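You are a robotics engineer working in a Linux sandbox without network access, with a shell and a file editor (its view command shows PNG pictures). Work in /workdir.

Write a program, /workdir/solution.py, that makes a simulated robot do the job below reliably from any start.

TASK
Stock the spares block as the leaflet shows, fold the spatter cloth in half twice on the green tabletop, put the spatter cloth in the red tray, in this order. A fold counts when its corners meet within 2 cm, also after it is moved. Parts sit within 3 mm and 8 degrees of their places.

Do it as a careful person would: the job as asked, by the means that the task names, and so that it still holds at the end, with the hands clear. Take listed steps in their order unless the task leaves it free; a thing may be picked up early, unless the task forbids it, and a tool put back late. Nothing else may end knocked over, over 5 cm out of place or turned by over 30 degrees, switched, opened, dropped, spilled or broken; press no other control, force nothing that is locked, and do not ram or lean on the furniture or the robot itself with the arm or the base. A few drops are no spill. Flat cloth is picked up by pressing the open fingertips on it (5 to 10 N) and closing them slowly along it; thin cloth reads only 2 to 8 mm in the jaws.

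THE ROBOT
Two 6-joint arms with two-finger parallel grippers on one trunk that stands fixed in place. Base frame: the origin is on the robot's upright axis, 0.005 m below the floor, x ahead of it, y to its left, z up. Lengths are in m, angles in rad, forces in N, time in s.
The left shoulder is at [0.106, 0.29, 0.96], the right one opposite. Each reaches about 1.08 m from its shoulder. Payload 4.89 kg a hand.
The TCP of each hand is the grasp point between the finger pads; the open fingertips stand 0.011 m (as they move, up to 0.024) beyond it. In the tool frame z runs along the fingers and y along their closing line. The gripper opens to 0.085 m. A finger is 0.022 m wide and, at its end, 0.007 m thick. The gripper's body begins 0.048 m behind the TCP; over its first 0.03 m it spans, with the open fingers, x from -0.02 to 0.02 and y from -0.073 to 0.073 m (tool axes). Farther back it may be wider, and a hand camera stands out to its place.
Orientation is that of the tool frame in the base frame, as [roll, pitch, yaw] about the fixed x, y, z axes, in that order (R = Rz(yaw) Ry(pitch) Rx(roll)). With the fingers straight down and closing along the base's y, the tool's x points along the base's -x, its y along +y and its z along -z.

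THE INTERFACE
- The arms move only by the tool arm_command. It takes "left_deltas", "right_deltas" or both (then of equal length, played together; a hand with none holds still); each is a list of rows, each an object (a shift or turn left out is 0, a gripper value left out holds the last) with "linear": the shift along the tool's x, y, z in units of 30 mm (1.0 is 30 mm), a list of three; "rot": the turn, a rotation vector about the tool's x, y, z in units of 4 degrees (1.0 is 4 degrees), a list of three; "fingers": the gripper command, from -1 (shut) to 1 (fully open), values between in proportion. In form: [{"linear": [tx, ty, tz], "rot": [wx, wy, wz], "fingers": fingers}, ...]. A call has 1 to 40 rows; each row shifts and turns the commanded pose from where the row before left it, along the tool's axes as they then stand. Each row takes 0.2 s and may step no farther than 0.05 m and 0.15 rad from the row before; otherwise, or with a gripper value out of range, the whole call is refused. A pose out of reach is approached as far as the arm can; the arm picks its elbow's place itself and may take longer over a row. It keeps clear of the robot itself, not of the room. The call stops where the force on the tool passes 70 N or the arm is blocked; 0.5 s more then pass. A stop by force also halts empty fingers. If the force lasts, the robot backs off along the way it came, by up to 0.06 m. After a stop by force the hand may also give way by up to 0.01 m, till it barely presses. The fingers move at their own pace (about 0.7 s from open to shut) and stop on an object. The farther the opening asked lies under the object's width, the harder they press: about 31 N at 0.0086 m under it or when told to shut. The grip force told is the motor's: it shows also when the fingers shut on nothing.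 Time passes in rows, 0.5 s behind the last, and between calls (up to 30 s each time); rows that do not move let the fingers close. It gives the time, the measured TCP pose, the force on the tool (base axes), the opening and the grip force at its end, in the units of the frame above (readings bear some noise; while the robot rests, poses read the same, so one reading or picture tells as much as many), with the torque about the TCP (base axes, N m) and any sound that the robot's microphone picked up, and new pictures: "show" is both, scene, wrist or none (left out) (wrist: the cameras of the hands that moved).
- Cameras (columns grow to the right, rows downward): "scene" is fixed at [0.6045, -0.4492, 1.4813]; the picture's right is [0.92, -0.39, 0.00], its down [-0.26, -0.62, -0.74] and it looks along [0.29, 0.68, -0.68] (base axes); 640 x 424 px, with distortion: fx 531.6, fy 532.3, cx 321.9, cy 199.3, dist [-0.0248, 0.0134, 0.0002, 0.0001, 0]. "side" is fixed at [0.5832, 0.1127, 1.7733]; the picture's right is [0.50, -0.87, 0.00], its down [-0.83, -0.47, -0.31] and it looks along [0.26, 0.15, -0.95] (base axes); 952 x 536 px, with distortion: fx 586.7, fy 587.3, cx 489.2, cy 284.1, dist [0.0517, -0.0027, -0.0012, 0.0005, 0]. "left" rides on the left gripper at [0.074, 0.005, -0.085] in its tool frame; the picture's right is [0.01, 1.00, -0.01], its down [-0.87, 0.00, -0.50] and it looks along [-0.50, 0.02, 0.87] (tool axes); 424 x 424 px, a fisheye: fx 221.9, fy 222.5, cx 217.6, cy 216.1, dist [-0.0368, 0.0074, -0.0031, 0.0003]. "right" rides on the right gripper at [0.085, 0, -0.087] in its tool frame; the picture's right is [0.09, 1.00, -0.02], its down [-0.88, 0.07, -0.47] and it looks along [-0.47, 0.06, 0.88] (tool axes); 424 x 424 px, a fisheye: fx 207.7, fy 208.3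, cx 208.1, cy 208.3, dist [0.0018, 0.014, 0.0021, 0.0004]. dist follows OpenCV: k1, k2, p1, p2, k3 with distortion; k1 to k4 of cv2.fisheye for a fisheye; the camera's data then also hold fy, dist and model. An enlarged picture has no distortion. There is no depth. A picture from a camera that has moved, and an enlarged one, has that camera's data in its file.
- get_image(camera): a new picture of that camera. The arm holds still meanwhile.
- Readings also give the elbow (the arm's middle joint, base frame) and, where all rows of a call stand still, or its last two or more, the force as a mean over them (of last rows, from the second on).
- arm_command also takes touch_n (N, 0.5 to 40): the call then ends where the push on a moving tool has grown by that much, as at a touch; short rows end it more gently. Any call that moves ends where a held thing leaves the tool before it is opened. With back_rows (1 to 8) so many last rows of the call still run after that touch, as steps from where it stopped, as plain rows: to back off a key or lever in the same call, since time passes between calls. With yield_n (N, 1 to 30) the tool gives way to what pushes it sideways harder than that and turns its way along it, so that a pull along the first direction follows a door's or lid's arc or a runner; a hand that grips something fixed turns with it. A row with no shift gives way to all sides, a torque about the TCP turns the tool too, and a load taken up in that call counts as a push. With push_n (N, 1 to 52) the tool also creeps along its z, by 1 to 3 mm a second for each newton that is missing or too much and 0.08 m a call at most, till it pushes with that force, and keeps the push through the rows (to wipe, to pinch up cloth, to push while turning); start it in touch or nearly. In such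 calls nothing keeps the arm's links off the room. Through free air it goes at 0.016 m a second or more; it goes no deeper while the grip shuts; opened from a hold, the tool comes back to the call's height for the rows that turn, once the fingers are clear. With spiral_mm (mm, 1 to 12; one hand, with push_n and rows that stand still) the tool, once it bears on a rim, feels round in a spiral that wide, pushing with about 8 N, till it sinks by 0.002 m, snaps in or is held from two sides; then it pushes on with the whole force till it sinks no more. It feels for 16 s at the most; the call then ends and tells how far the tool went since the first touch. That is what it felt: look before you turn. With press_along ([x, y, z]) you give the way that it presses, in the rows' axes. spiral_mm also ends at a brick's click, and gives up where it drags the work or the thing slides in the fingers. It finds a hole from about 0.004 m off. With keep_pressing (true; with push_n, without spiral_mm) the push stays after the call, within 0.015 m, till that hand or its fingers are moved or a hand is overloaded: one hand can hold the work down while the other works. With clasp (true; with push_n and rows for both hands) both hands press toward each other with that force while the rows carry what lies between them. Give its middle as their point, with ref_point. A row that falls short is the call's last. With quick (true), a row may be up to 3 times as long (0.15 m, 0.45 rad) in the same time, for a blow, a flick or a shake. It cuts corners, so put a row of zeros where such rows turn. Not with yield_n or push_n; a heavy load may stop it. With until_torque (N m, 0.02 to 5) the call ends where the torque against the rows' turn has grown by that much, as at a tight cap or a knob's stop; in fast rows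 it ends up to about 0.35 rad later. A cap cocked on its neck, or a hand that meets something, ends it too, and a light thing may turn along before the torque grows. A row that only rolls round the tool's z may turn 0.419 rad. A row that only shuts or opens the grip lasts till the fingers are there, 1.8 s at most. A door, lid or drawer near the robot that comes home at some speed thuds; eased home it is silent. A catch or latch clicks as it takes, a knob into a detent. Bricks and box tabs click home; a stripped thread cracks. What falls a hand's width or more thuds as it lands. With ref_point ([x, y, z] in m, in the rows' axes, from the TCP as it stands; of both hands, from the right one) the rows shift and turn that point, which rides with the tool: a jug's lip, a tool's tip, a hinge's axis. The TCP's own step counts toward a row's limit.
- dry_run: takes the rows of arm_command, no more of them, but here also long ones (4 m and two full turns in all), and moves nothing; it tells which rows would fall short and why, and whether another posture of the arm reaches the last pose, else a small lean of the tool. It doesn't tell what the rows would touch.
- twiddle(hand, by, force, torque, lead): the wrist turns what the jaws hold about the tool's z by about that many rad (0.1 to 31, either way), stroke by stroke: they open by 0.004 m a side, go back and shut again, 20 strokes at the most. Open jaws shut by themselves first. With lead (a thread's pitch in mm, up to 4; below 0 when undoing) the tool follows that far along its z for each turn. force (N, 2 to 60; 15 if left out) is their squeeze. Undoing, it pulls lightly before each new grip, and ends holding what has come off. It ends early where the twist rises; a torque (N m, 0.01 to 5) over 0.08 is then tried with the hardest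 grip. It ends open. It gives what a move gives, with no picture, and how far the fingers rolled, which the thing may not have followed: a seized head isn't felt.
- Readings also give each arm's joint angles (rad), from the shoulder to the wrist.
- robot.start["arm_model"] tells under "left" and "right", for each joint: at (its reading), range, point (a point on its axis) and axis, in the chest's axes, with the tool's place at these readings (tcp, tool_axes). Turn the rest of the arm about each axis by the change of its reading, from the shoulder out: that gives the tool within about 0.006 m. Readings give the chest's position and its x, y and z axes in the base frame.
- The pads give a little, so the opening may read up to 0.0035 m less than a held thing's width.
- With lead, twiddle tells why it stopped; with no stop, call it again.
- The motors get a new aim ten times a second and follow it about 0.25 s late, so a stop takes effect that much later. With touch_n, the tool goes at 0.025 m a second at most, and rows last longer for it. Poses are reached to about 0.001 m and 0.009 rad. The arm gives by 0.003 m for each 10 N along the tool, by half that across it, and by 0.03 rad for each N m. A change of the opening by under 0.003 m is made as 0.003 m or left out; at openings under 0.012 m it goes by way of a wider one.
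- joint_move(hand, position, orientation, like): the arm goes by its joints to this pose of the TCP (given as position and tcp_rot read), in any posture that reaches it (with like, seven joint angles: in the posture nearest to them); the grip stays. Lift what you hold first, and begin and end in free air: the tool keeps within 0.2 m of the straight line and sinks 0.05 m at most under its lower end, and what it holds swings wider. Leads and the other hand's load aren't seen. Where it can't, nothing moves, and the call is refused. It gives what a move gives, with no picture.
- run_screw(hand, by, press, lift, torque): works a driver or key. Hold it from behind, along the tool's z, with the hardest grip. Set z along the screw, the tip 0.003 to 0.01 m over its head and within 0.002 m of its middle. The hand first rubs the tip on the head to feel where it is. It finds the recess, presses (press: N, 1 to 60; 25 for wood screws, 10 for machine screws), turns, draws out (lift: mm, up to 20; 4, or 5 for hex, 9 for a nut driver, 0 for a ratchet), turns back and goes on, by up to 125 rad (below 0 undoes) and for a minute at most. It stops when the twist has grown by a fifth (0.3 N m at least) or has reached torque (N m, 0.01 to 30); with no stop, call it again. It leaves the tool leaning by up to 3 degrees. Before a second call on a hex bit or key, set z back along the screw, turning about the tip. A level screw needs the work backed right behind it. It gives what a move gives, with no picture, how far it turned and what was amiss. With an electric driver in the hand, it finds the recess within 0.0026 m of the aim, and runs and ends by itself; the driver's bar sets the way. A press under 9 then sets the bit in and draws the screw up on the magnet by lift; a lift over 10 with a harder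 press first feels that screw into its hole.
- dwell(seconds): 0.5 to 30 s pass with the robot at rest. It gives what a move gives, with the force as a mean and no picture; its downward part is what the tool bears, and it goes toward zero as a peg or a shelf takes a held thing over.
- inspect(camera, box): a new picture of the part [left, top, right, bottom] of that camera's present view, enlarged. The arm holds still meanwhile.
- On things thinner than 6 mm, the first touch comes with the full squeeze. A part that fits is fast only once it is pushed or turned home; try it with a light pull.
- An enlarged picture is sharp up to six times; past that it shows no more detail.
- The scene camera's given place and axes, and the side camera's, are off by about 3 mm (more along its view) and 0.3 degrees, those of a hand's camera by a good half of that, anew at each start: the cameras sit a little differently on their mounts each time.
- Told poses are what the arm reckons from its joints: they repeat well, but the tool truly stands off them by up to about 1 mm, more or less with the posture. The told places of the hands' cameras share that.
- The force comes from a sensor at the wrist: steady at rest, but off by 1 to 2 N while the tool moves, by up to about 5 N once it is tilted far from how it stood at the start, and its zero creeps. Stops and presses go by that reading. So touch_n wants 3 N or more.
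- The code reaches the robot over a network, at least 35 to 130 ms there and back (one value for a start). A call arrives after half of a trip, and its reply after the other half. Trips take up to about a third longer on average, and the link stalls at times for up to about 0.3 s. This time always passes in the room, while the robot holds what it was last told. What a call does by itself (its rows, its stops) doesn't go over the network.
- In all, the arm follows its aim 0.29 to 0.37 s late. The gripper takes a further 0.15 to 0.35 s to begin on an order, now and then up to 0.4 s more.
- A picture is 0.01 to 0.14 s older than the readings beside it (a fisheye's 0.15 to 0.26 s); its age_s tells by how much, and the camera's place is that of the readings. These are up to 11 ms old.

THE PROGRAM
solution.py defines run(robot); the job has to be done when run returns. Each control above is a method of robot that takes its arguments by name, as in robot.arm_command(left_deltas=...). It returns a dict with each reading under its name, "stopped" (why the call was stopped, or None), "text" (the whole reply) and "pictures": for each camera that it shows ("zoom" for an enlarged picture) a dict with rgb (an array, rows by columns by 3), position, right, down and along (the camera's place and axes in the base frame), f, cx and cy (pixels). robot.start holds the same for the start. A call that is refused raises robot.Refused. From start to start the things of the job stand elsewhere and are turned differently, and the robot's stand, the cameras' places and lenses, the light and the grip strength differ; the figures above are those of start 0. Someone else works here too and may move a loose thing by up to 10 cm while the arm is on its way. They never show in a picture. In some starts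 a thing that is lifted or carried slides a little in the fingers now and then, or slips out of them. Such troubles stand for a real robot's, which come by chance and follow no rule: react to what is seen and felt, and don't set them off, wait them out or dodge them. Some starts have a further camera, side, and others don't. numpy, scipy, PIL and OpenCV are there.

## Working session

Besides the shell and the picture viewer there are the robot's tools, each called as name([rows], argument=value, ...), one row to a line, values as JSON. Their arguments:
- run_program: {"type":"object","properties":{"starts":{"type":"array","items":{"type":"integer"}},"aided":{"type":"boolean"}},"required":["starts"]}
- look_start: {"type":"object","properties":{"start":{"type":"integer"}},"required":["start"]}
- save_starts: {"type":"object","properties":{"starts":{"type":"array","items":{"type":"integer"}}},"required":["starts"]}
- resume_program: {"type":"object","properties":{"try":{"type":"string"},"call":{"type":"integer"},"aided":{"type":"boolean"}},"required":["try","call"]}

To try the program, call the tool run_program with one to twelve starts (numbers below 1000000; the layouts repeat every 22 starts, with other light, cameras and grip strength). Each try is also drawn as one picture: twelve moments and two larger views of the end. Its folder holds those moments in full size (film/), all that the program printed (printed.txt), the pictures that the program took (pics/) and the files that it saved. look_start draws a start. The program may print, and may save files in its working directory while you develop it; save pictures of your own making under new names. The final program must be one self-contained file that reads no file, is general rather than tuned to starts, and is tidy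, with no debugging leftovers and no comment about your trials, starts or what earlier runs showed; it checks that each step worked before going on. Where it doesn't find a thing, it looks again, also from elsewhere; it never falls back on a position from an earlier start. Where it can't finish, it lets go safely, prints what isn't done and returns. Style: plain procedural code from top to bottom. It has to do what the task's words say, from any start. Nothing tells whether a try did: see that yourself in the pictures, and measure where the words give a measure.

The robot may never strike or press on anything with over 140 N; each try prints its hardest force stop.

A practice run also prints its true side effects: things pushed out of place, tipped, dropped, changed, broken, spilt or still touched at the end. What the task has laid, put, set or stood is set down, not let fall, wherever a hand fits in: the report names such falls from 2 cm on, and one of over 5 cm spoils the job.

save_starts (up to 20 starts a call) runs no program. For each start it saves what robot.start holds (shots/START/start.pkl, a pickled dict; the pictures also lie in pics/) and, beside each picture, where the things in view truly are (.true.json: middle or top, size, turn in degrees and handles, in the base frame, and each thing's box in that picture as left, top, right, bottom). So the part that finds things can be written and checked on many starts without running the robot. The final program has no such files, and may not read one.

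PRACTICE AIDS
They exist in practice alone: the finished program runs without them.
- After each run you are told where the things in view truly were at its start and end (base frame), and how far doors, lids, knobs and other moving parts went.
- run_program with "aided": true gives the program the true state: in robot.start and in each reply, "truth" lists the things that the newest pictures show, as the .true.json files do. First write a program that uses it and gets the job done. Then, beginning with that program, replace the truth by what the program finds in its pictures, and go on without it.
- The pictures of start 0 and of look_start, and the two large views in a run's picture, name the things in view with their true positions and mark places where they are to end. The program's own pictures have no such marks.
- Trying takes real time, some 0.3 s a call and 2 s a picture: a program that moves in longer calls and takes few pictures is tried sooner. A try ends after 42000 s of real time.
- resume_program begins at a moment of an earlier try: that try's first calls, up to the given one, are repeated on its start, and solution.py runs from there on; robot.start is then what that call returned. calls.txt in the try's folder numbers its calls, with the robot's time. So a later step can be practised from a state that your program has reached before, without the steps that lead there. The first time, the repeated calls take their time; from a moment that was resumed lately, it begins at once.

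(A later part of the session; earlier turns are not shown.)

```bash
cd /workdir && cat mk && ls src tmp | head -80
```

```text
#!/bin/bash
cd /workdir; cat src/a_base.py src/c_plan.py src/d_see.py src/e_survey.py src/f_parts.py $(ls src/[gh]_*.py 2>/dev/null) src/dev.py $(for x in "$@"; do echo src/$x.py; done) > solution.py && python -c "import solution"
src:
a_base.py
c_plan.py
d_see.py
dev.py
dev2.py
e_survey.py
f_parts.py
g_cloth.py
h_run.py
x1.py
x10.py
x11.py
x12.py
x13.py
x14.py
x15.py
x16.py
x17.py
x18.py
x19.py
x2.py
x3.py
x4.py
x5.py
x6.py
x7.py
x8.py
x9.py
xc.py
xf.py

tmp:
cols.py
env.py
g_cloth_pinch.py
g_cloth_pull.py
ims.pkl
lay.py
lay2.py
m.png
m2.png
mont.py
mounts.pkl
plantest.py
r1.py
r10.py
r2.py
r3.py
r4.py
r5.py
r6.py
r7.py
r8.py
r9.py
rec.py
t1.py
t2.py
t3.py
t4.py
t5.py
t6.py
t7.py
tri.py
tri2.py
truth.py
tx.py
```

```bash
cd /workdir && cat src/a_base.py src/g_cloth.py src/h_run.py
```

```text
import math

import cv2
import numpy as np
from scipy import ndimage
from scipy.optimize import least_squares
from scipy.spatial.transform import Rotation

UP = np.array([0.0, 0.0, 1.0])
HANDS = ("left", "right")
FULL_OPENING = 0.085
USUAL_TABLE_HEIGHT = 0.75

# What the program knows at the moment: the robot, its last readings and what it has seen.
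S = {}


# ---------------------------------------------------------------- geometry

def unit(v):
    v = np.asarray(v, float)
    return v / max(np.linalg.norm(v), 1e-12)


def cross(a, b):
    return np.array([a[1] * b[2] - a[2] * b[1], a[2] * b[0] - a[0] * b[2], a[0] * b[1] - a[1] * b[0]])


def heading(angle):
    return np.array([math.cos(angle), math.sin(angle), 0.0])


def bearing(direction):
    return math.atan2(direction[1], direction[0])


def at_height(point, z):
    return np.array([point[0], point[1], z])


def turn(axis, angle):
    return Rotation.from_rotvec(unit(axis) * angle).as_matrix()


def tool_frame(along, closing):
    """Orientation with the fingers along one direction and closing along another."""
    z = unit(along)
    y = unit(closing - z * (closing @ z))
    return np.column_stack([cross(y, z), y, z])


# ---------------------------------------------------------------- the arms

def read_arm(start, hand):
    """Link lengths of an arm, from the model that the robot gives."""
    model = start["arm_model"][hand]
    point, axis = np.array(model["point"]), np.array(model["axis"])
    side = axis[1]
    flat = point - np.outer(point @ side, side)
    tcp = np.array(model["tcp"])
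    return {"shoulder": np.array(start["chest position"]) + point[0],
            "upper": np.linalg.norm(flat[3] - flat[1]),
            "fore": np.linalg.norm(flat[4] - flat[3]),
            "offset": (point[5] - point[0]) @ side,
            "wrist": abs((point[6] - point[5]) @ axis[5]),
            "tool": abs((tcp - point[5]) @ axis[6]),
            "bend": model["range"][4],
            "roll": model["range"][6][1]}


def wrist_axes(hand, p, z):
    """The wrist's middle, the normal of the arm's plane and the axis of the fifth joint."""
    arm = S["arm"][hand]
    middle = p - arm["tool"] * z
    d = middle - arm["shoulder"]
    azimuth = math.atan2(d[1], d[0]) - math.asin(arm["offset"] / max(math.hypot(d[0], d[1]), 0.15))
    side = heading(azimuth + math.pi / 2)
    return middle, side, unit(cross(z, side))


def posture(hand, p, R):
    """How much reach is to spare at a pose, the last joint's angle and the places of the wrist joints."""
    arm = S["arm"][hand]
    middle, side, fifth = wrist_axes(hand, p, R[:, 2])
    second = middle - arm["wrist"] * fifth
    first = second - arm["offset"] * side
    spare = arm["upper"] + arm["fore"] - np.linalg.norm(first - arm["shoulder"])
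    roll = math.atan2(fifth @ R[:, 1], -fifth @ R[:, 0])
    return spare, roll, (middle, second, first)


def rolled(hand, p, z, roll):
    """The orientation with the fingers along z and the last joint at the given angle."""
    fifth = wrist_axes(hand, p, z)[2]
    x = -fifth * math.cos(roll) - cross(z, fifth) * math.sin(roll)
    return np.column_stack([x, cross(z, x), z])


def reaches(hand, p, R, margin=0.012):
    """Whether the arm takes a pose inside its joints' ranges and away from the wrist's singular posture."""
    arm = S["arm"][hand]
    spare, roll, (_, second, first) = posture(hand, p, R)
    side = (second - first) / arm["offset"]
    if not margin < spare < 0.6 or abs(roll) > arm["roll"] - 0.08 or abs(side @ R[:, 2]) > 0.85:
        return False
    span = np.linalg.norm(first - arm["shoulder"])
    bend = (math.acos((first - arm["shoulder"])[2] / span)
            + math.acos((arm["fore"] ** 2 + span ** 2 - arm["upper"] ** 2) / (2 * arm["fore"] * span))
            + math.atan2(R[:, 2] @ cross(side, UP), -R[2, 2]))
    return arm["bend"][0] + 0.1 < bend < arm["bend"][1] - 0.1


def note(reply):
    """Keep the readings of a reply."""
    for hand in HANDS:
        if hand + "_position" in reply:
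            S["pose"][hand] = (np.array(reply[hand + "_position"], float),
                               Rotation.from_euler("xyz", reply[hand + "_tcp_rot"]).as_matrix())
            S["width"][hand] = reply[hand + "_width"]
            S["grip"][hand] = reply[hand + "_gripper_force"]
    return reply


def between(hand, a, b, count):
    """Poses from a to b; the last joint turns the way that stays inside its range."""
    (p0, R0), (p1, R1) = a, b
    r0, r1 = posture(hand, p0, R0)[1], posture(hand, p1, R1)[1]
    poses = []
    for t in np.arange(1, count + 1) / count:
        p = p0 + t * (p1 - p0)
        poses.append((p, rolled(hand, p, unit((1 - t) * R0[:, 2] + t * R1[:, 2]), r0 + t * (r1 - r0))))
    return poses


def angle_between(R0, R1):
    return math.acos(np.clip((np.trace(R0.T @ R1) - 1) / 2, -1, 1))


def rows_needed(hand, a, b, step, swing):
    count = max(1, math.ceil(np.linalg.norm(b[0] - a[0]) / step),
                math.ceil(abs(posture(hand, *a)[1] - posture(hand, *b)[1])))
    while count < 200:
        poses = [a] + between(hand, a, b, count)
        fastest = max(angle_between(u[1], v[1]) for u, v in zip(poses, poses[1:]))
        if fastest <= swing:
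            break
        count = math.ceil(count * fastest / swing)
    return count


def rows_through(pose, poses, openings):
    rows = []
    for (p0, R0), (p1, R1) in zip([pose] + poses, poses):
        rows.append({"linear": (R0.T @ (p1 - p0) / 0.03).tolist(),
                     "rot": (Rotation.from_matrix(R0.T @ R1).as_rotvec() / math.radians(4)).tolist()})
    for row, opening in zip(rows, openings):
        row["fingers"] = float(np.clip(2 * opening / FULL_OPENING - 1, -1, 1))
    return rows


def send(paths, openings=(), **options):
    """One call through the poses of each hand. The robot's aim is tracked, or read where it has strayed."""
    deltas = {hand + "_deltas": rows_through(S["aim"][hand], poses, openings) for hand, poses in paths.items()}
    reply = note(S["robot"].arm_command(**deltas, **options))
    for hand, poses in paths.items():
        (p, R), (q, Q) = poses[-1], S["pose"][hand]
        if reply["stopped"] or np.linalg.norm(p - q) > 0.0015:
            p = q
        S["aim"][hand] = (p, Q if angle_between(R, Q) > 0.015 else R)
    return reply


def move_together(routes, step=0.04, swing=0.13, opening=None, **options):
    """Lead each hand through its waypoints, in step with the other; gives the last reply."""
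    legs = {hand: list(zip([S["aim"][hand]] + route, route)) for hand, route in routes.items()}
    paths = {hand: [] for hand in routes}
    for ends in zip(*legs.values()):
        count = max(rows_needed(hand, a, b, step, swing) for hand, (a, b) in zip(legs, ends))
        for hand, (a, b) in zip(legs, ends):
            paths[hand] += between(hand, a, b, count)
    for first in range(0, max(len(poses) for poses in paths.values()), 40):
        reply = send({hand: poses[first:first + 40] for hand, poses in paths.items()},
                     [] if opening is None else [opening], **options)
        if reply["stopped"]:
            break
    return reply


def move(hand, route, **options):
    return move_together({hand: route}, **options)


def arrived(hand, pose, within=0.004):
    p, R = S["pose"][hand]
    return np.linalg.norm(p - pose[0]) < within and angle_between(R, pose[1]) < 0.06


def go(hand, route, **options):
    """Move through free air; whether the hand got there."""
    return not move(hand, route, **options)["stopped"] and arrived(hand, route[-1], 0.008)


def set_fingers(hand, opening):
    send({hand: [S["aim"][hand]]}, [opening])
    return S["width"][hand]


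def begin(robot):
    S.clear()
    S.update(robot=robot, pose={}, width={}, grip={}, mount={}, green={}, loose=[], seated={}, scale=1.0,
             top=USUAL_TABLE_HEIGHT, block=None, cloth=None, taken=None,
             arm={hand: read_arm(robot.start, hand) for hand in HANDS})
    note(robot.start)
    S["aim"] = dict(S["pose"])
    S["cameras"] = {name: remounted(picture, name) for name, picture in robot.start["pictures"].items()}


# ---------------------------------------------------------------- the cameras

def camera_axes(picture):
    return np.column_stack([picture["right"], picture["down"], picture["along"]])


def project(picture, points):
    """Pixels of points of the base frame."""
    c = (np.asarray(points, float) - picture["position"]) @ camera_axes(picture)
    depth = np.maximum(c[..., 2], 1e-3)
    x, y = c[..., 0] / depth, c[..., 1] / depth
    k = picture.get("dist")
    if picture.get("model") == "fisheye":
        r = np.maximum(np.hypot(x, y), 1e-9)
        a = np.arctan(r)
        gain = a * (1 + k[0] * a ** 2 + k[1] * a ** 4 + k[2] * a ** 6 + k[3] * a ** 8) / r
        x, y = x * gain, y * gain
    elif k is not None:
        rr = np.minimum(x * x + y * y, 2.0)
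        gain = 1 + k[0] * rr + k[1] * rr ** 2 + k[4] * rr ** 3
        x, y = (x * gain + 2 * k[2] * x * y + k[3] * (rr + 2 * x * x),
                y * gain + k[2] * (rr + 2 * y * y) + 2 * k[3] * x * y)
    return np.stack([picture["f"] * x + picture["cx"], picture.get("fy", picture["f"]) * y + picture["cy"]], -1)


def remounted(picture, camera):
    """A picture with its camera's name, the pose of the hand that bears it, and the correction of its mount."""
    shift, twist = S["mount"].get(camera, (np.zeros(3), np.zeros(3)))
    axes = camera_axes(picture)
    right, down, along = (axes @ Rotation.from_rotvec(twist).as_matrix()).T
    return dict(picture, position=picture["position"] + axes @ shift, right=right, down=down, along=along,
                camera=camera, hands={hand: (S["pose"][hand], S["width"][hand]) for hand in HANDS})


def look(camera):
    return remounted(S["robot"].get_image(camera=camera)["pictures"][camera], camera)


def present_view(camera):
    """The data of a camera as it stands now."""
    if camera not in S["cameras"]:
        S["cameras"][camera] = look(camera)
    picture = S["cameras"][camera]
    if camera not in HANDS:
        return picture
    (p0, R0), (p, R) = picture["hands"][camera][0], S["pose"][camera]
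    return dict(picture, position=p + R @ R0.T @ (picture["position"] - p0),
                **{key: R @ R0.T @ picture[key] for key in ("right", "down", "along")})


def zoom(camera, point, radius):
    """An enlarged picture of what lies within the radius of a point."""
    view = present_view(camera)
    ray = unit(point - view["position"])
    a = unit(cross(ray, view["down"]))
    b = cross(ray, a)
    pixels = project(view, [point + radius * d for d in (a, -a, b, -b)])
    height, width = view["rgb"].shape[:2]
    low = np.clip(pixels.min(0), 0, [width - 20, height - 20])
    high = np.clip(pixels.max(0), low + 20, [width, height])
    box = [int(round(v)) for v in (*low, *high)]
    return remounted(S["robot"].inspect(camera=camera, box=box)["pictures"]["zoom"], camera)


# ---------------------------------------------------------------- looking at the cloth

# An edge of the cloth is (middle, direction away from the robot, length).
OUTWARD = {"left": 1, "right": -1}


def see_cloth(hand):
    """Look at the cloth from above; notes what is round it and gives its shape."""
    for height in (0.16 + np.ptp(S["cloth"] @ S["inward"]) / 2, 0.34, 0.38, 0.34):
        centre = at_height(rectangle(S["cloth"]).mean(0), S["top"])
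        spot = on_table(np.clip(depth_behind_edge(centre) + 0.05, 0.14, 0.42), centre @ S["leftward"])
        go_high({hand: view_pose(hand, spot, height)})
        picture = look(hand)
        points = cloth_points(picture, centre, 0.5)
        if points is not None:
            shape = cloth_shape(points, S["inward"])
            S["cloth"], S["clutter"] = shape["outline"], clutter(picture, centre)
            if np.linalg.norm(shape["centre"] - centre) < 0.05:
                refit_edge(picture, centre @ S["leftward"])
                return shape
    raise RuntimeError("the cloth was not found")


def expect_cloth(edge, length):
    middle, inward, width = edge
    S["cloth"] = np.array([middle + u * length * inward + v * width / 2 * cross(UP, inward)
                           for u, v in ((0, -1), (1, -1), (1, 1), (0, 1))])


def within(points, outline, margin):
    return points is not None and all(depth_in(outline, point) > -margin for point in hull(points))


def folds_in(shape):
    """How often the cloth is folded in half, by its size against its size when flat; None if it lies otherwise."""
    sides = np.sort([shape["length"], shape["width"]]) / S["flat"]
    for folds, expected in enumerate(((1, 1), (0.5, 1), (0.5, 0.5))):
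        if shape["fill"] > 0.88 and np.abs(sides - expected).max() < 0.1:
            return folds
    return None


def seen_edge(expected, way, sides):
    """The cloth's near (way 1) or far (way -1) edge as both hands see it, placed by its corners on the given sides."""
    middle, inward, width = expected
    left, corners = cross(UP, inward), {}
    for hand in HANDS:
        corner = middle + OUTWARD[hand] * width / 2 * left
        points = cloth_points(look(hand), corner, 0.09, 0.001)
        if points is None:
            return expected
        corners[hand] = at_height(points[np.argmax(points @ (OUTWARD[hand] * left - way * inward))], middle[2])
        if np.linalg.norm(corners[hand] - corner) > 0.07:
            return expected
    left = unit(corners["left"] - corners["right"])
    return np.mean([corners[side] - OUTWARD[side] * width / 2 * left for side in sides], 0), cross(left, UP), width


# ---------------------------------------------------------------- sliding and clamping the cloth

# The cloth is slid over the table's edge and clamped there, one finger under it and one on it.
# A hold gives for each hand how far to the left of an edge's middle it clamps, and how far it is swung round.
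FLAT_OVERHANG, STRIP_OVERHANG, CORNER_OVERHANG = 0.021, 0.029, 0.031
FLAT_INSET, STRIP_INSET = 0.03, 0.024
EDGE_GAP, CLAMP_TILT, CLAMP_OPENING = 0.003, 1.0, 0.062


def holding_cloth(hands):
    return all(0.001 < S["width"][hand] < 0.012 for hand in hands)


def leaning(hand, pose_at, least):
    """Of the poses that a function gives for a lean, the first that the arm reaches from the least lean on."""
    poses = (pose_at(tilt) for tilt in np.arange(least, 1.2, 0.05))
    return next((pose for pose in poses if reaches(hand, *pose)), pose_at(least))


def clamp_pose(hand, hold, edge, ahead, height, tilt, opening=0.0):
    """A hand's pose with its lower fingertip so far ahead of an edge and above it, and its camera outward."""
    (middle, inward, _), (aside, swing) = edge, hold[hand]
    left, way = cross(UP, inward), turn(UP, swing) @ inward
    tip = middle + aside * left + ahead * inward + height * UP
    clamping = tool_frame(lean(way, CLAMP_TILT), OUTWARD[hand] * lean(way, CLAMP_TILT + math.pi / 2))

    def pose_at(tilt):
        R = turn(left, CLAMP_TILT - tilt) @ clamping
        return tip + R @ [0, math.copysign(opening / 2, R[2, 1]), -fingertip(opening)], R
    return leaning(hand, pose_at, tilt) if tilt < CLAMP_TILT else pose_at(tilt)


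def at_corners(width, inset):
    return {hand: OUTWARD[hand] * (width / 2 - inset) for hand in HANDS}


def best_hold(asides, side):
    """The least swung hold that the arms can take at a place along the table's edge, or None.

    Two hands that clamp close together are swung apart.
    """
    rim, both = (on_table(0, side), S["inward"], 0), len(asides) > 1
    apart = 0.35 * (both and asides["left"] < 0.09)
    for swing in (0, -0.15, -0.3, -0.45, -0.6) if both else (0,):
        hold = {hand: (aside, swing - OUTWARD[hand] * apart) for hand, aside in asides.items()}
        if all(reaches(hand, *clamp_pose(hand, hold, rim, ahead, height, CLAMP_TILT)) for hand in hold
               for ahead, height in ((-0.1, 0.05), (-0.05, 0.1), (0, 0), (0, 0.1))):
            return hold
    return None


def best_side(asides, wanted, length, width):
    """The place along the table's edge where a cloth of this size lies clear of other things and is easy to clamp."""
    others = S["clutter"][depth_behind_edge(S["clutter"]) < length] @ S["leftward"]

    def cost(side):
        hold, gap = best_hold(asides, side), np.abs(others - side).min(initial=1) - width / 2
        swing = -min(swing for _, swing in hold.values()) if hold else 100
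        return 8 * max(0.025 - gap, 0) + abs(side - wanted) + 0.5 * swing
    return min(wanted + np.arange(-0.2, 0.201, 0.01), key=cost)


def angle_to_inward(direction):
    return math.atan2(-direction @ S["leftward"], direction @ S["inward"])


def slide_cloth(presses, closing, opening, pivot, goals):
    """Press the fingers of each hand on a point of the cloth and lead a pivot through goals (point, angle turned).

    Gives whether the cloth still lay where it was seen.
    """
    def route(hand, closing):
        poses = []
        for goal, angle in [(pivot, 0)] + goals:
            point, span = goal + turn(UP, angle) @ (presses[hand] - pivot), turn(UP, angle) @ closing
            away = cross(span, UP) * np.sign(cross(span, UP) @ (point - S["arm"][hand]["shoulder"]))
            poses.append(leaning(hand, lambda tilt: tip_pose(point, tool_frame(lean(away, tilt), span), opening), 0))
        return poses

    def winding(hand, poses):
        rolls = [posture(hand, *pose)[1] for pose in poses]
        return np.abs(rolls).max() + 10 * (abs(rolls[-1] - rolls[0] + goals[-1][1]) > 2)

    routes = {hand: min(route(hand, closing), route(hand, -closing), key=lambda poses: winding(hand, poses)) for hand in presses}
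    go_high({hand: raised(poses[0], 0.2) for hand, poses in routes.items()})
    move_together({hand: [raised(poses[0], 0.04)] for hand, poses in routes.items()}, opening=opening)
    if not all(arrived(hand, raised(poses[0], 0.04)) and within(cloth_points(look(hand), presses[hand], 0.1), S["cloth"], 0.03)
               for hand, poses in routes.items()):
        return False
    move_together({hand: [raised(poses[0], 0.01)] for hand, poses in routes.items()}, step=0.015)
    send({hand: [S["aim"][hand]] * 7 for hand in routes}, push_n=4)
    move_together({hand: [raised(pose, (S["aim"][hand][0] - poses[0][0])[2]) for pose in poses[1:]]
                   for hand, poses in routes.items()}, step=0.006, swing=0.07, push_n=4)
    move_together({hand: [raised(S["aim"][hand], 0.04)] for hand in routes}, step=0.02)
    S["cloth"] = goals[-1][0] + (S["cloth"] - pivot) @ turn(UP, goals[-1][1]).T
    S["open"] = turn(UP, goals[-1][1]) @ S["open"]
    return True


def shape_as_expected(hand):
    """The cloth's shape if it lies where it was slid to, else None."""
    expected = S["cloth"]
    shape = see_cloth(hand)
    return shape if within(shape["outline"], expected, 0.03) and depth_behind_edge(shape["outline"]).min() < -0.005 else None


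def turn_to_edge(hand, shape, along, overhang, asides):
    """Turn the folded cloth so that a direction in it points away from the robot and its near end overhangs the table.

    Gives its shape there, or None.
    """
    centre, length, angle = shape["centre"], np.ptp(shape["outline"] @ along), angle_to_inward(along)
    side = best_side(asides, centre @ S["leftward"], length, 0.2)
    goals = [(on_table(length / 2 + 0.01, side), angle)] * (abs(angle) > 0.3)
    goals.append((on_table(((centre - shape["outline"]) @ along).max() - overhang, side), angle))
    return shape_as_expected(hand) if slide_cloth({hand: centre}, along, FULL_OPENING, centre, goals) else None


def carry_cloth(hold, edge, path, **options):
    """Lead the hands along a path of (ahead, height, lean) from an edge; whether they still hold the cloth."""
    reply = move_together({hand: [clamp_pose(hand, hold, edge, *point) for point in path] for hand in hold}, **options)
    return not reply["stopped"] and holding_cloth(hold)


def work_fingers(hold, edge, path):
    """Move the hands and their fingers together through a path of (ahead, height, lean, opening), a row each."""
    send({hand: [clamp_pose(hand, hold, edge, *point) for point in path] for hand in hold}, [point[3] for point in path])


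def clamp_overhang(asides, middle):
    """Clamp the cloth beside a point that overhangs the table; gives the hold and the depth of the bite, or None."""
    hold = best_hold(asides, middle @ S["leftward"])
    if not hold:
        return None
    gap = EDGE_GAP + max(0.011 * abs(math.sin(swing)) for _, swing in hold.values())
    rim = (on_table(-gap, middle @ S["leftward"]), S["inward"], 0)
    way_in = [(ahead, height, CLAMP_TILT, CLAMP_OPENING)
              for ahead, height in ((-0.06, 0.03), (-0.05, -0.027), (-0.01, -CLAMP_OPENING / 2), (0, -CLAMP_OPENING / 2))]
    go_high({hand: clamp_pose(hand, hold, rim, -0.06, 0.14, 0.7) for hand in hold})
    carry_cloth(hold, rim, way_in[:-1], opening=CLAMP_OPENING)
    carry_cloth(hold, rim, way_in[-1:], step=0.003, touch_n=4)
    work_fingers(hold, rim, [(0, -opening / 2, CLAMP_TILT, opening) for opening in np.linspace(CLAMP_OPENING, 0.016, 12)])
    work_fingers(hold, rim, [(0, 0.002, CLAMP_TILT, 0)] * 7)
    if holding_cloth(hold):
        return hold, (rim[0] - middle) @ S["inward"]
    work_fingers(hold, rim, [(0, 0, CLAMP_TILT, 0.02)] * 3)
    carry_cloth(hold, rim, [(-0.04, -0.008, CLAMP_TILT, 0.02), way_in[0]])
    return None


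def lay_edge(hold, edge, bite, tilt, level):
    """Lower the held edge onto an edge, the fingers leaning toward the cloth, and draw them off it."""
    way = math.copysign(1, tilt)
    path = [(way * (bite + ahead), level + height, share * tilt)
            for ahead, height, share in ((0.032, 0.05, 0.7), (0.012, 0.022, 1), (0.007, 0.006, 1))]
    carry_cloth(hold, edge, path, step=0.012)
    work_fingers(hold, edge, [(*path[-1], opening) for opening in (0.014, 0.018, 0.022, 0.022)])
    carry_cloth(hold, edge, [(-0.008 * way, level + height, tilt, 0.022) for height in (bite + 0.005, 0.09)], step=0.01)


# ---------------------------------------------------------------- folding the cloth and putting it away

def fold_first(hand, shape):
    """Hang the cloth from its near corners, lay its lower half down away from the robot and bring the corners back."""
    middle, inward, width = near_edge(shape["outline"], shape["ahead"])
    left, asides = cross(UP, inward), {hand: OUTWARD[hand] * (width / 2 - FLAT_INSET) for hand in HANDS}
    presses = {hand: middle + 0.042 * inward + 0.95 * aside * left for hand, aside in asides.items()}
    if depth_behind_edge(middle) < 0.003:
        slide_cloth({hand: point + 0.03 * inward for hand, point in presses.items()}, left, 0.03, middle,
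                    [(middle + 0.045 * S["inward"], 0)])
        return
    side = best_side(asides, middle @ S["leftward"], shape["length"] - FLAT_OVERHANG, width)
    shape = (slide_cloth(presses, left, 0.03, middle, [(on_table(-FLAT_OVERHANG, side), angle_to_inward(inward))])
             and shape_as_expected(hand))
    clamped = shape and clamp_overhang(asides, near_edge(shape["outline"], shape["ahead"])[0])
    if not clamped:
        return
    hold, bite = clamped
    hang, laid = shape["length"] - bite, (on_table(0.03, side), S["inward"], width)
    if (carry_cloth(hold, laid, [(-0.03, 0.04, CLAMP_TILT), (0.05, 0.16, 0.5), (0.05, hang + 0.015, 0.1),
                                 (0, hang + 0.015, 0)], step=0.02)
            and carry_cloth(hold, laid, [(0, hang - 0.005, 0), (0.035, hang - 0.045, 0), (0.15, 0.115, 0.1),
                                         (0.09, 0.1, 0.3)], step=0.012)):
        laid = seen_edge(laid, 1, HANDS)
    lay_edge(hold, laid, bite + 0.003, 0.6, 0.004)
    expect_cloth(laid, shape["length"] / 2)
    S["open"] = -laid[1]


def fold_second(hand, shape):
    """Turn the strip end on, draw it toward the robot by its near corners and turn these over onto the far ones."""
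    along = shape["ahead"] if shape["length"] > shape["width"] else cross(UP, shape["ahead"])
    along = along * OUTWARD[hand] * np.sign(cross(UP, along) @ S["open"])
    shape = turn_to_edge(hand, shape, along, STRIP_OVERHANG, at_corners(S["flat"] / 2, STRIP_INSET))
    near = shape and near_edge(shape["outline"], shape["ahead"])
    clamped = near and clamp_overhang(at_corners(near[2], STRIP_INSET), near[0])
    if not clamped:
        return
    (hold, bite), half = clamped, shape["length"] / 2
    crease = on_table(0.016, near[0] @ S["leftward"])
    far = (on_table(0.008 + half, (shape["centre"] + half * shape["ahead"]) @ S["leftward"]), shape["ahead"], near[2])
    arc = [((bite - half) * math.cos(angle), (half - bite) * math.sin(angle), min(1.4 - angle, CLAMP_TILT))
           for angle in np.linspace(0.2, 1.7, 7)]
    if carry_cloth(hold, (crease, S["inward"], 0), arc, step=0.012):
        far = seen_edge(far, -1, [hand])
    lay_edge(hold, (far[0], turn(UP, -angle_to_inward(near[1])) @ far[1], 0), bite + 0.003, -0.6, 0.008)
    expect_cloth(far, -half)
    S["open"] = S["inward"] + OUTWARD[hand] * S["leftward"]


def diagonal(shape, direction):
    """The direction of the cloth's diagonal that is nearest to a given one."""
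    return max((unit(corner - at_height(shape["centre"], corner[2])) for corner in rectangle(shape["outline"])),
               key=lambda way: way @ direction)


def see_tray(hand, hold, height):
    """Carry the cloth to where the hand's camera sees all of the tray past it, and note the tray's place."""
    for aside in (0.12, 0.16, 0.08):
        middle = at_height(S["tray"].mean(0), S["top"])
        way = unit(at_height(middle - S["arm"][hand]["shoulder"], 0))
        if not carry_cloth(hold, (middle - OUTWARD[hand] * aside * cross(UP, way), way, 0), [(-0.14, height, 0.2)], step=0.02):
            return False
        area, corners = find_tray(look(hand), middle, 0.35)
        if area:
            S["tray"] = corners
            if area > 0.025:
                return True
    return False


def place_in_tray(hand, hold, length, bite):
    """The held corner's place and the cloth's direction, along that diagonal of the tray which suits the hand best."""
    middle = at_height(S["tray"].mean(0), S["top"] + TRAY_FLOOR)

    def cost(laid):
        first, last = (clamp_pose(hand, hold, laid, *point) for point in ((length - 0.02, length, 0.2), (bite, 0.01, 0.45)))
        return (10 * (not (reaches(hand, *first) and reaches(hand, *last))) + first[1][2, 2]
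                + abs(posture(hand, *last)[1] - posture(hand, *S["aim"][hand])[1])
                - 100 * min(clearance(last, 0.022, obstacles(last[0])), 0.02))
    return min(((middle - length / 2 * way, way, 0) for way in map(unit, S["tray"] - S["tray"].mean(0))), key=cost)


def carry_to_tray(hand, shape):
    """Hang the folded cloth from its open corner, set the opposite one into the tray's far corner and lay it down."""
    shape = turn_to_edge(hand, shape, diagonal(shape, -S["open"]), CORNER_OVERHANG, {hand: 0})
    if not shape:
        return
    along = diagonal(shape, S["inward"])
    extent = (shape["outline"] - shape["centre"]) @ along
    corner, length = shape["centre"] + extent.min() * along, np.ptp(extent)
    clamped = clamp_overhang({hand: 0}, corner)
    if not clamped:
        return
    hold, bite = clamped
    hang, laid = length - bite, (on_table(0.02, corner @ S["leftward"]), S["inward"], 0)
    if (carry_cloth(hold, laid, [(-0.02, 0.04, CLAMP_TILT), (0.05, hang, 0.5), (0.05, hang + 0.1, 0.2)], step=0.02)
            and see_tray(hand, hold, hang + 0.1)):
        laid = place_in_tray(hand, hold, length, bite)
    carry_cloth(hold, laid, [(length - 0.02, hang + height, 0.2) for height in (0.1, 0.02)], step=0.02)
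    carry_cloth(hold, laid, [(length - 0.025, hang - 0.005, 0.25), (length - 0.07, hang - 0.045, 0.3)], step=0.012)
    lay_edge(hold, laid, bite - 0.005, 0.45, 0.002)
    S["cloth"] = laid[0] + (S["cloth"] - corner) @ turn(UP, -angle_to_inward(laid[1])).T
    S["open"] = -laid[1]


def fold_and_stow(hand):
    """Look at the cloth and do what is due, till it lies in the tray folded twice."""
    S["open"] = -S["inward"]
    for _ in range(12):
        shape = see_cloth(hand)
        S.setdefault("flat", (shape["length"] + shape["width"]) / 2)
        folds = folds_in(shape)
        require(folds is not None, "the cloth lies in a heap")
        if folds == 2 and within(shape["outline"], S["tray"], 0.006):
            return
        require(depth_in(S["tray"], shape["centre"]) < -0.03, "the cloth lies on the tray's rim")
        (fold_first, fold_second, carry_to_tray)[folds](hand, shape)
    raise RuntimeError("the cloth could not be taken hold of")


# ---------------------------------------------------------------- the job

def let_go():
    """Set down whatever a hand still holds, and bring both hands clear of the work."""
    for hand in HANDS:
        if S["width"][hand] > 0.001 and S["grip"][hand] > 8:
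            p, R = S["aim"][hand]
            move(hand, [(at_height(p, S["top"] + 0.03), R)], step=0.005, touch_n=4)
            set_fingers(hand, S["width"][hand] + 0.015)
    go_high({})


def run(robot):
    begin(robot)
    to_do = ["stock the spares block", "fold the spatter cloth twice and put it in the red tray"]
    try:
        stock_block(find_workplace())
        to_do.pop(0)
        fold_and_stow(nearest_hand(S["tray"].mean(0)))
    except (RuntimeError, robot.Refused) as trouble:
        print(f"Stopped: {trouble}. Not done: {'; '.join(to_do)}.")
    let_go()
```

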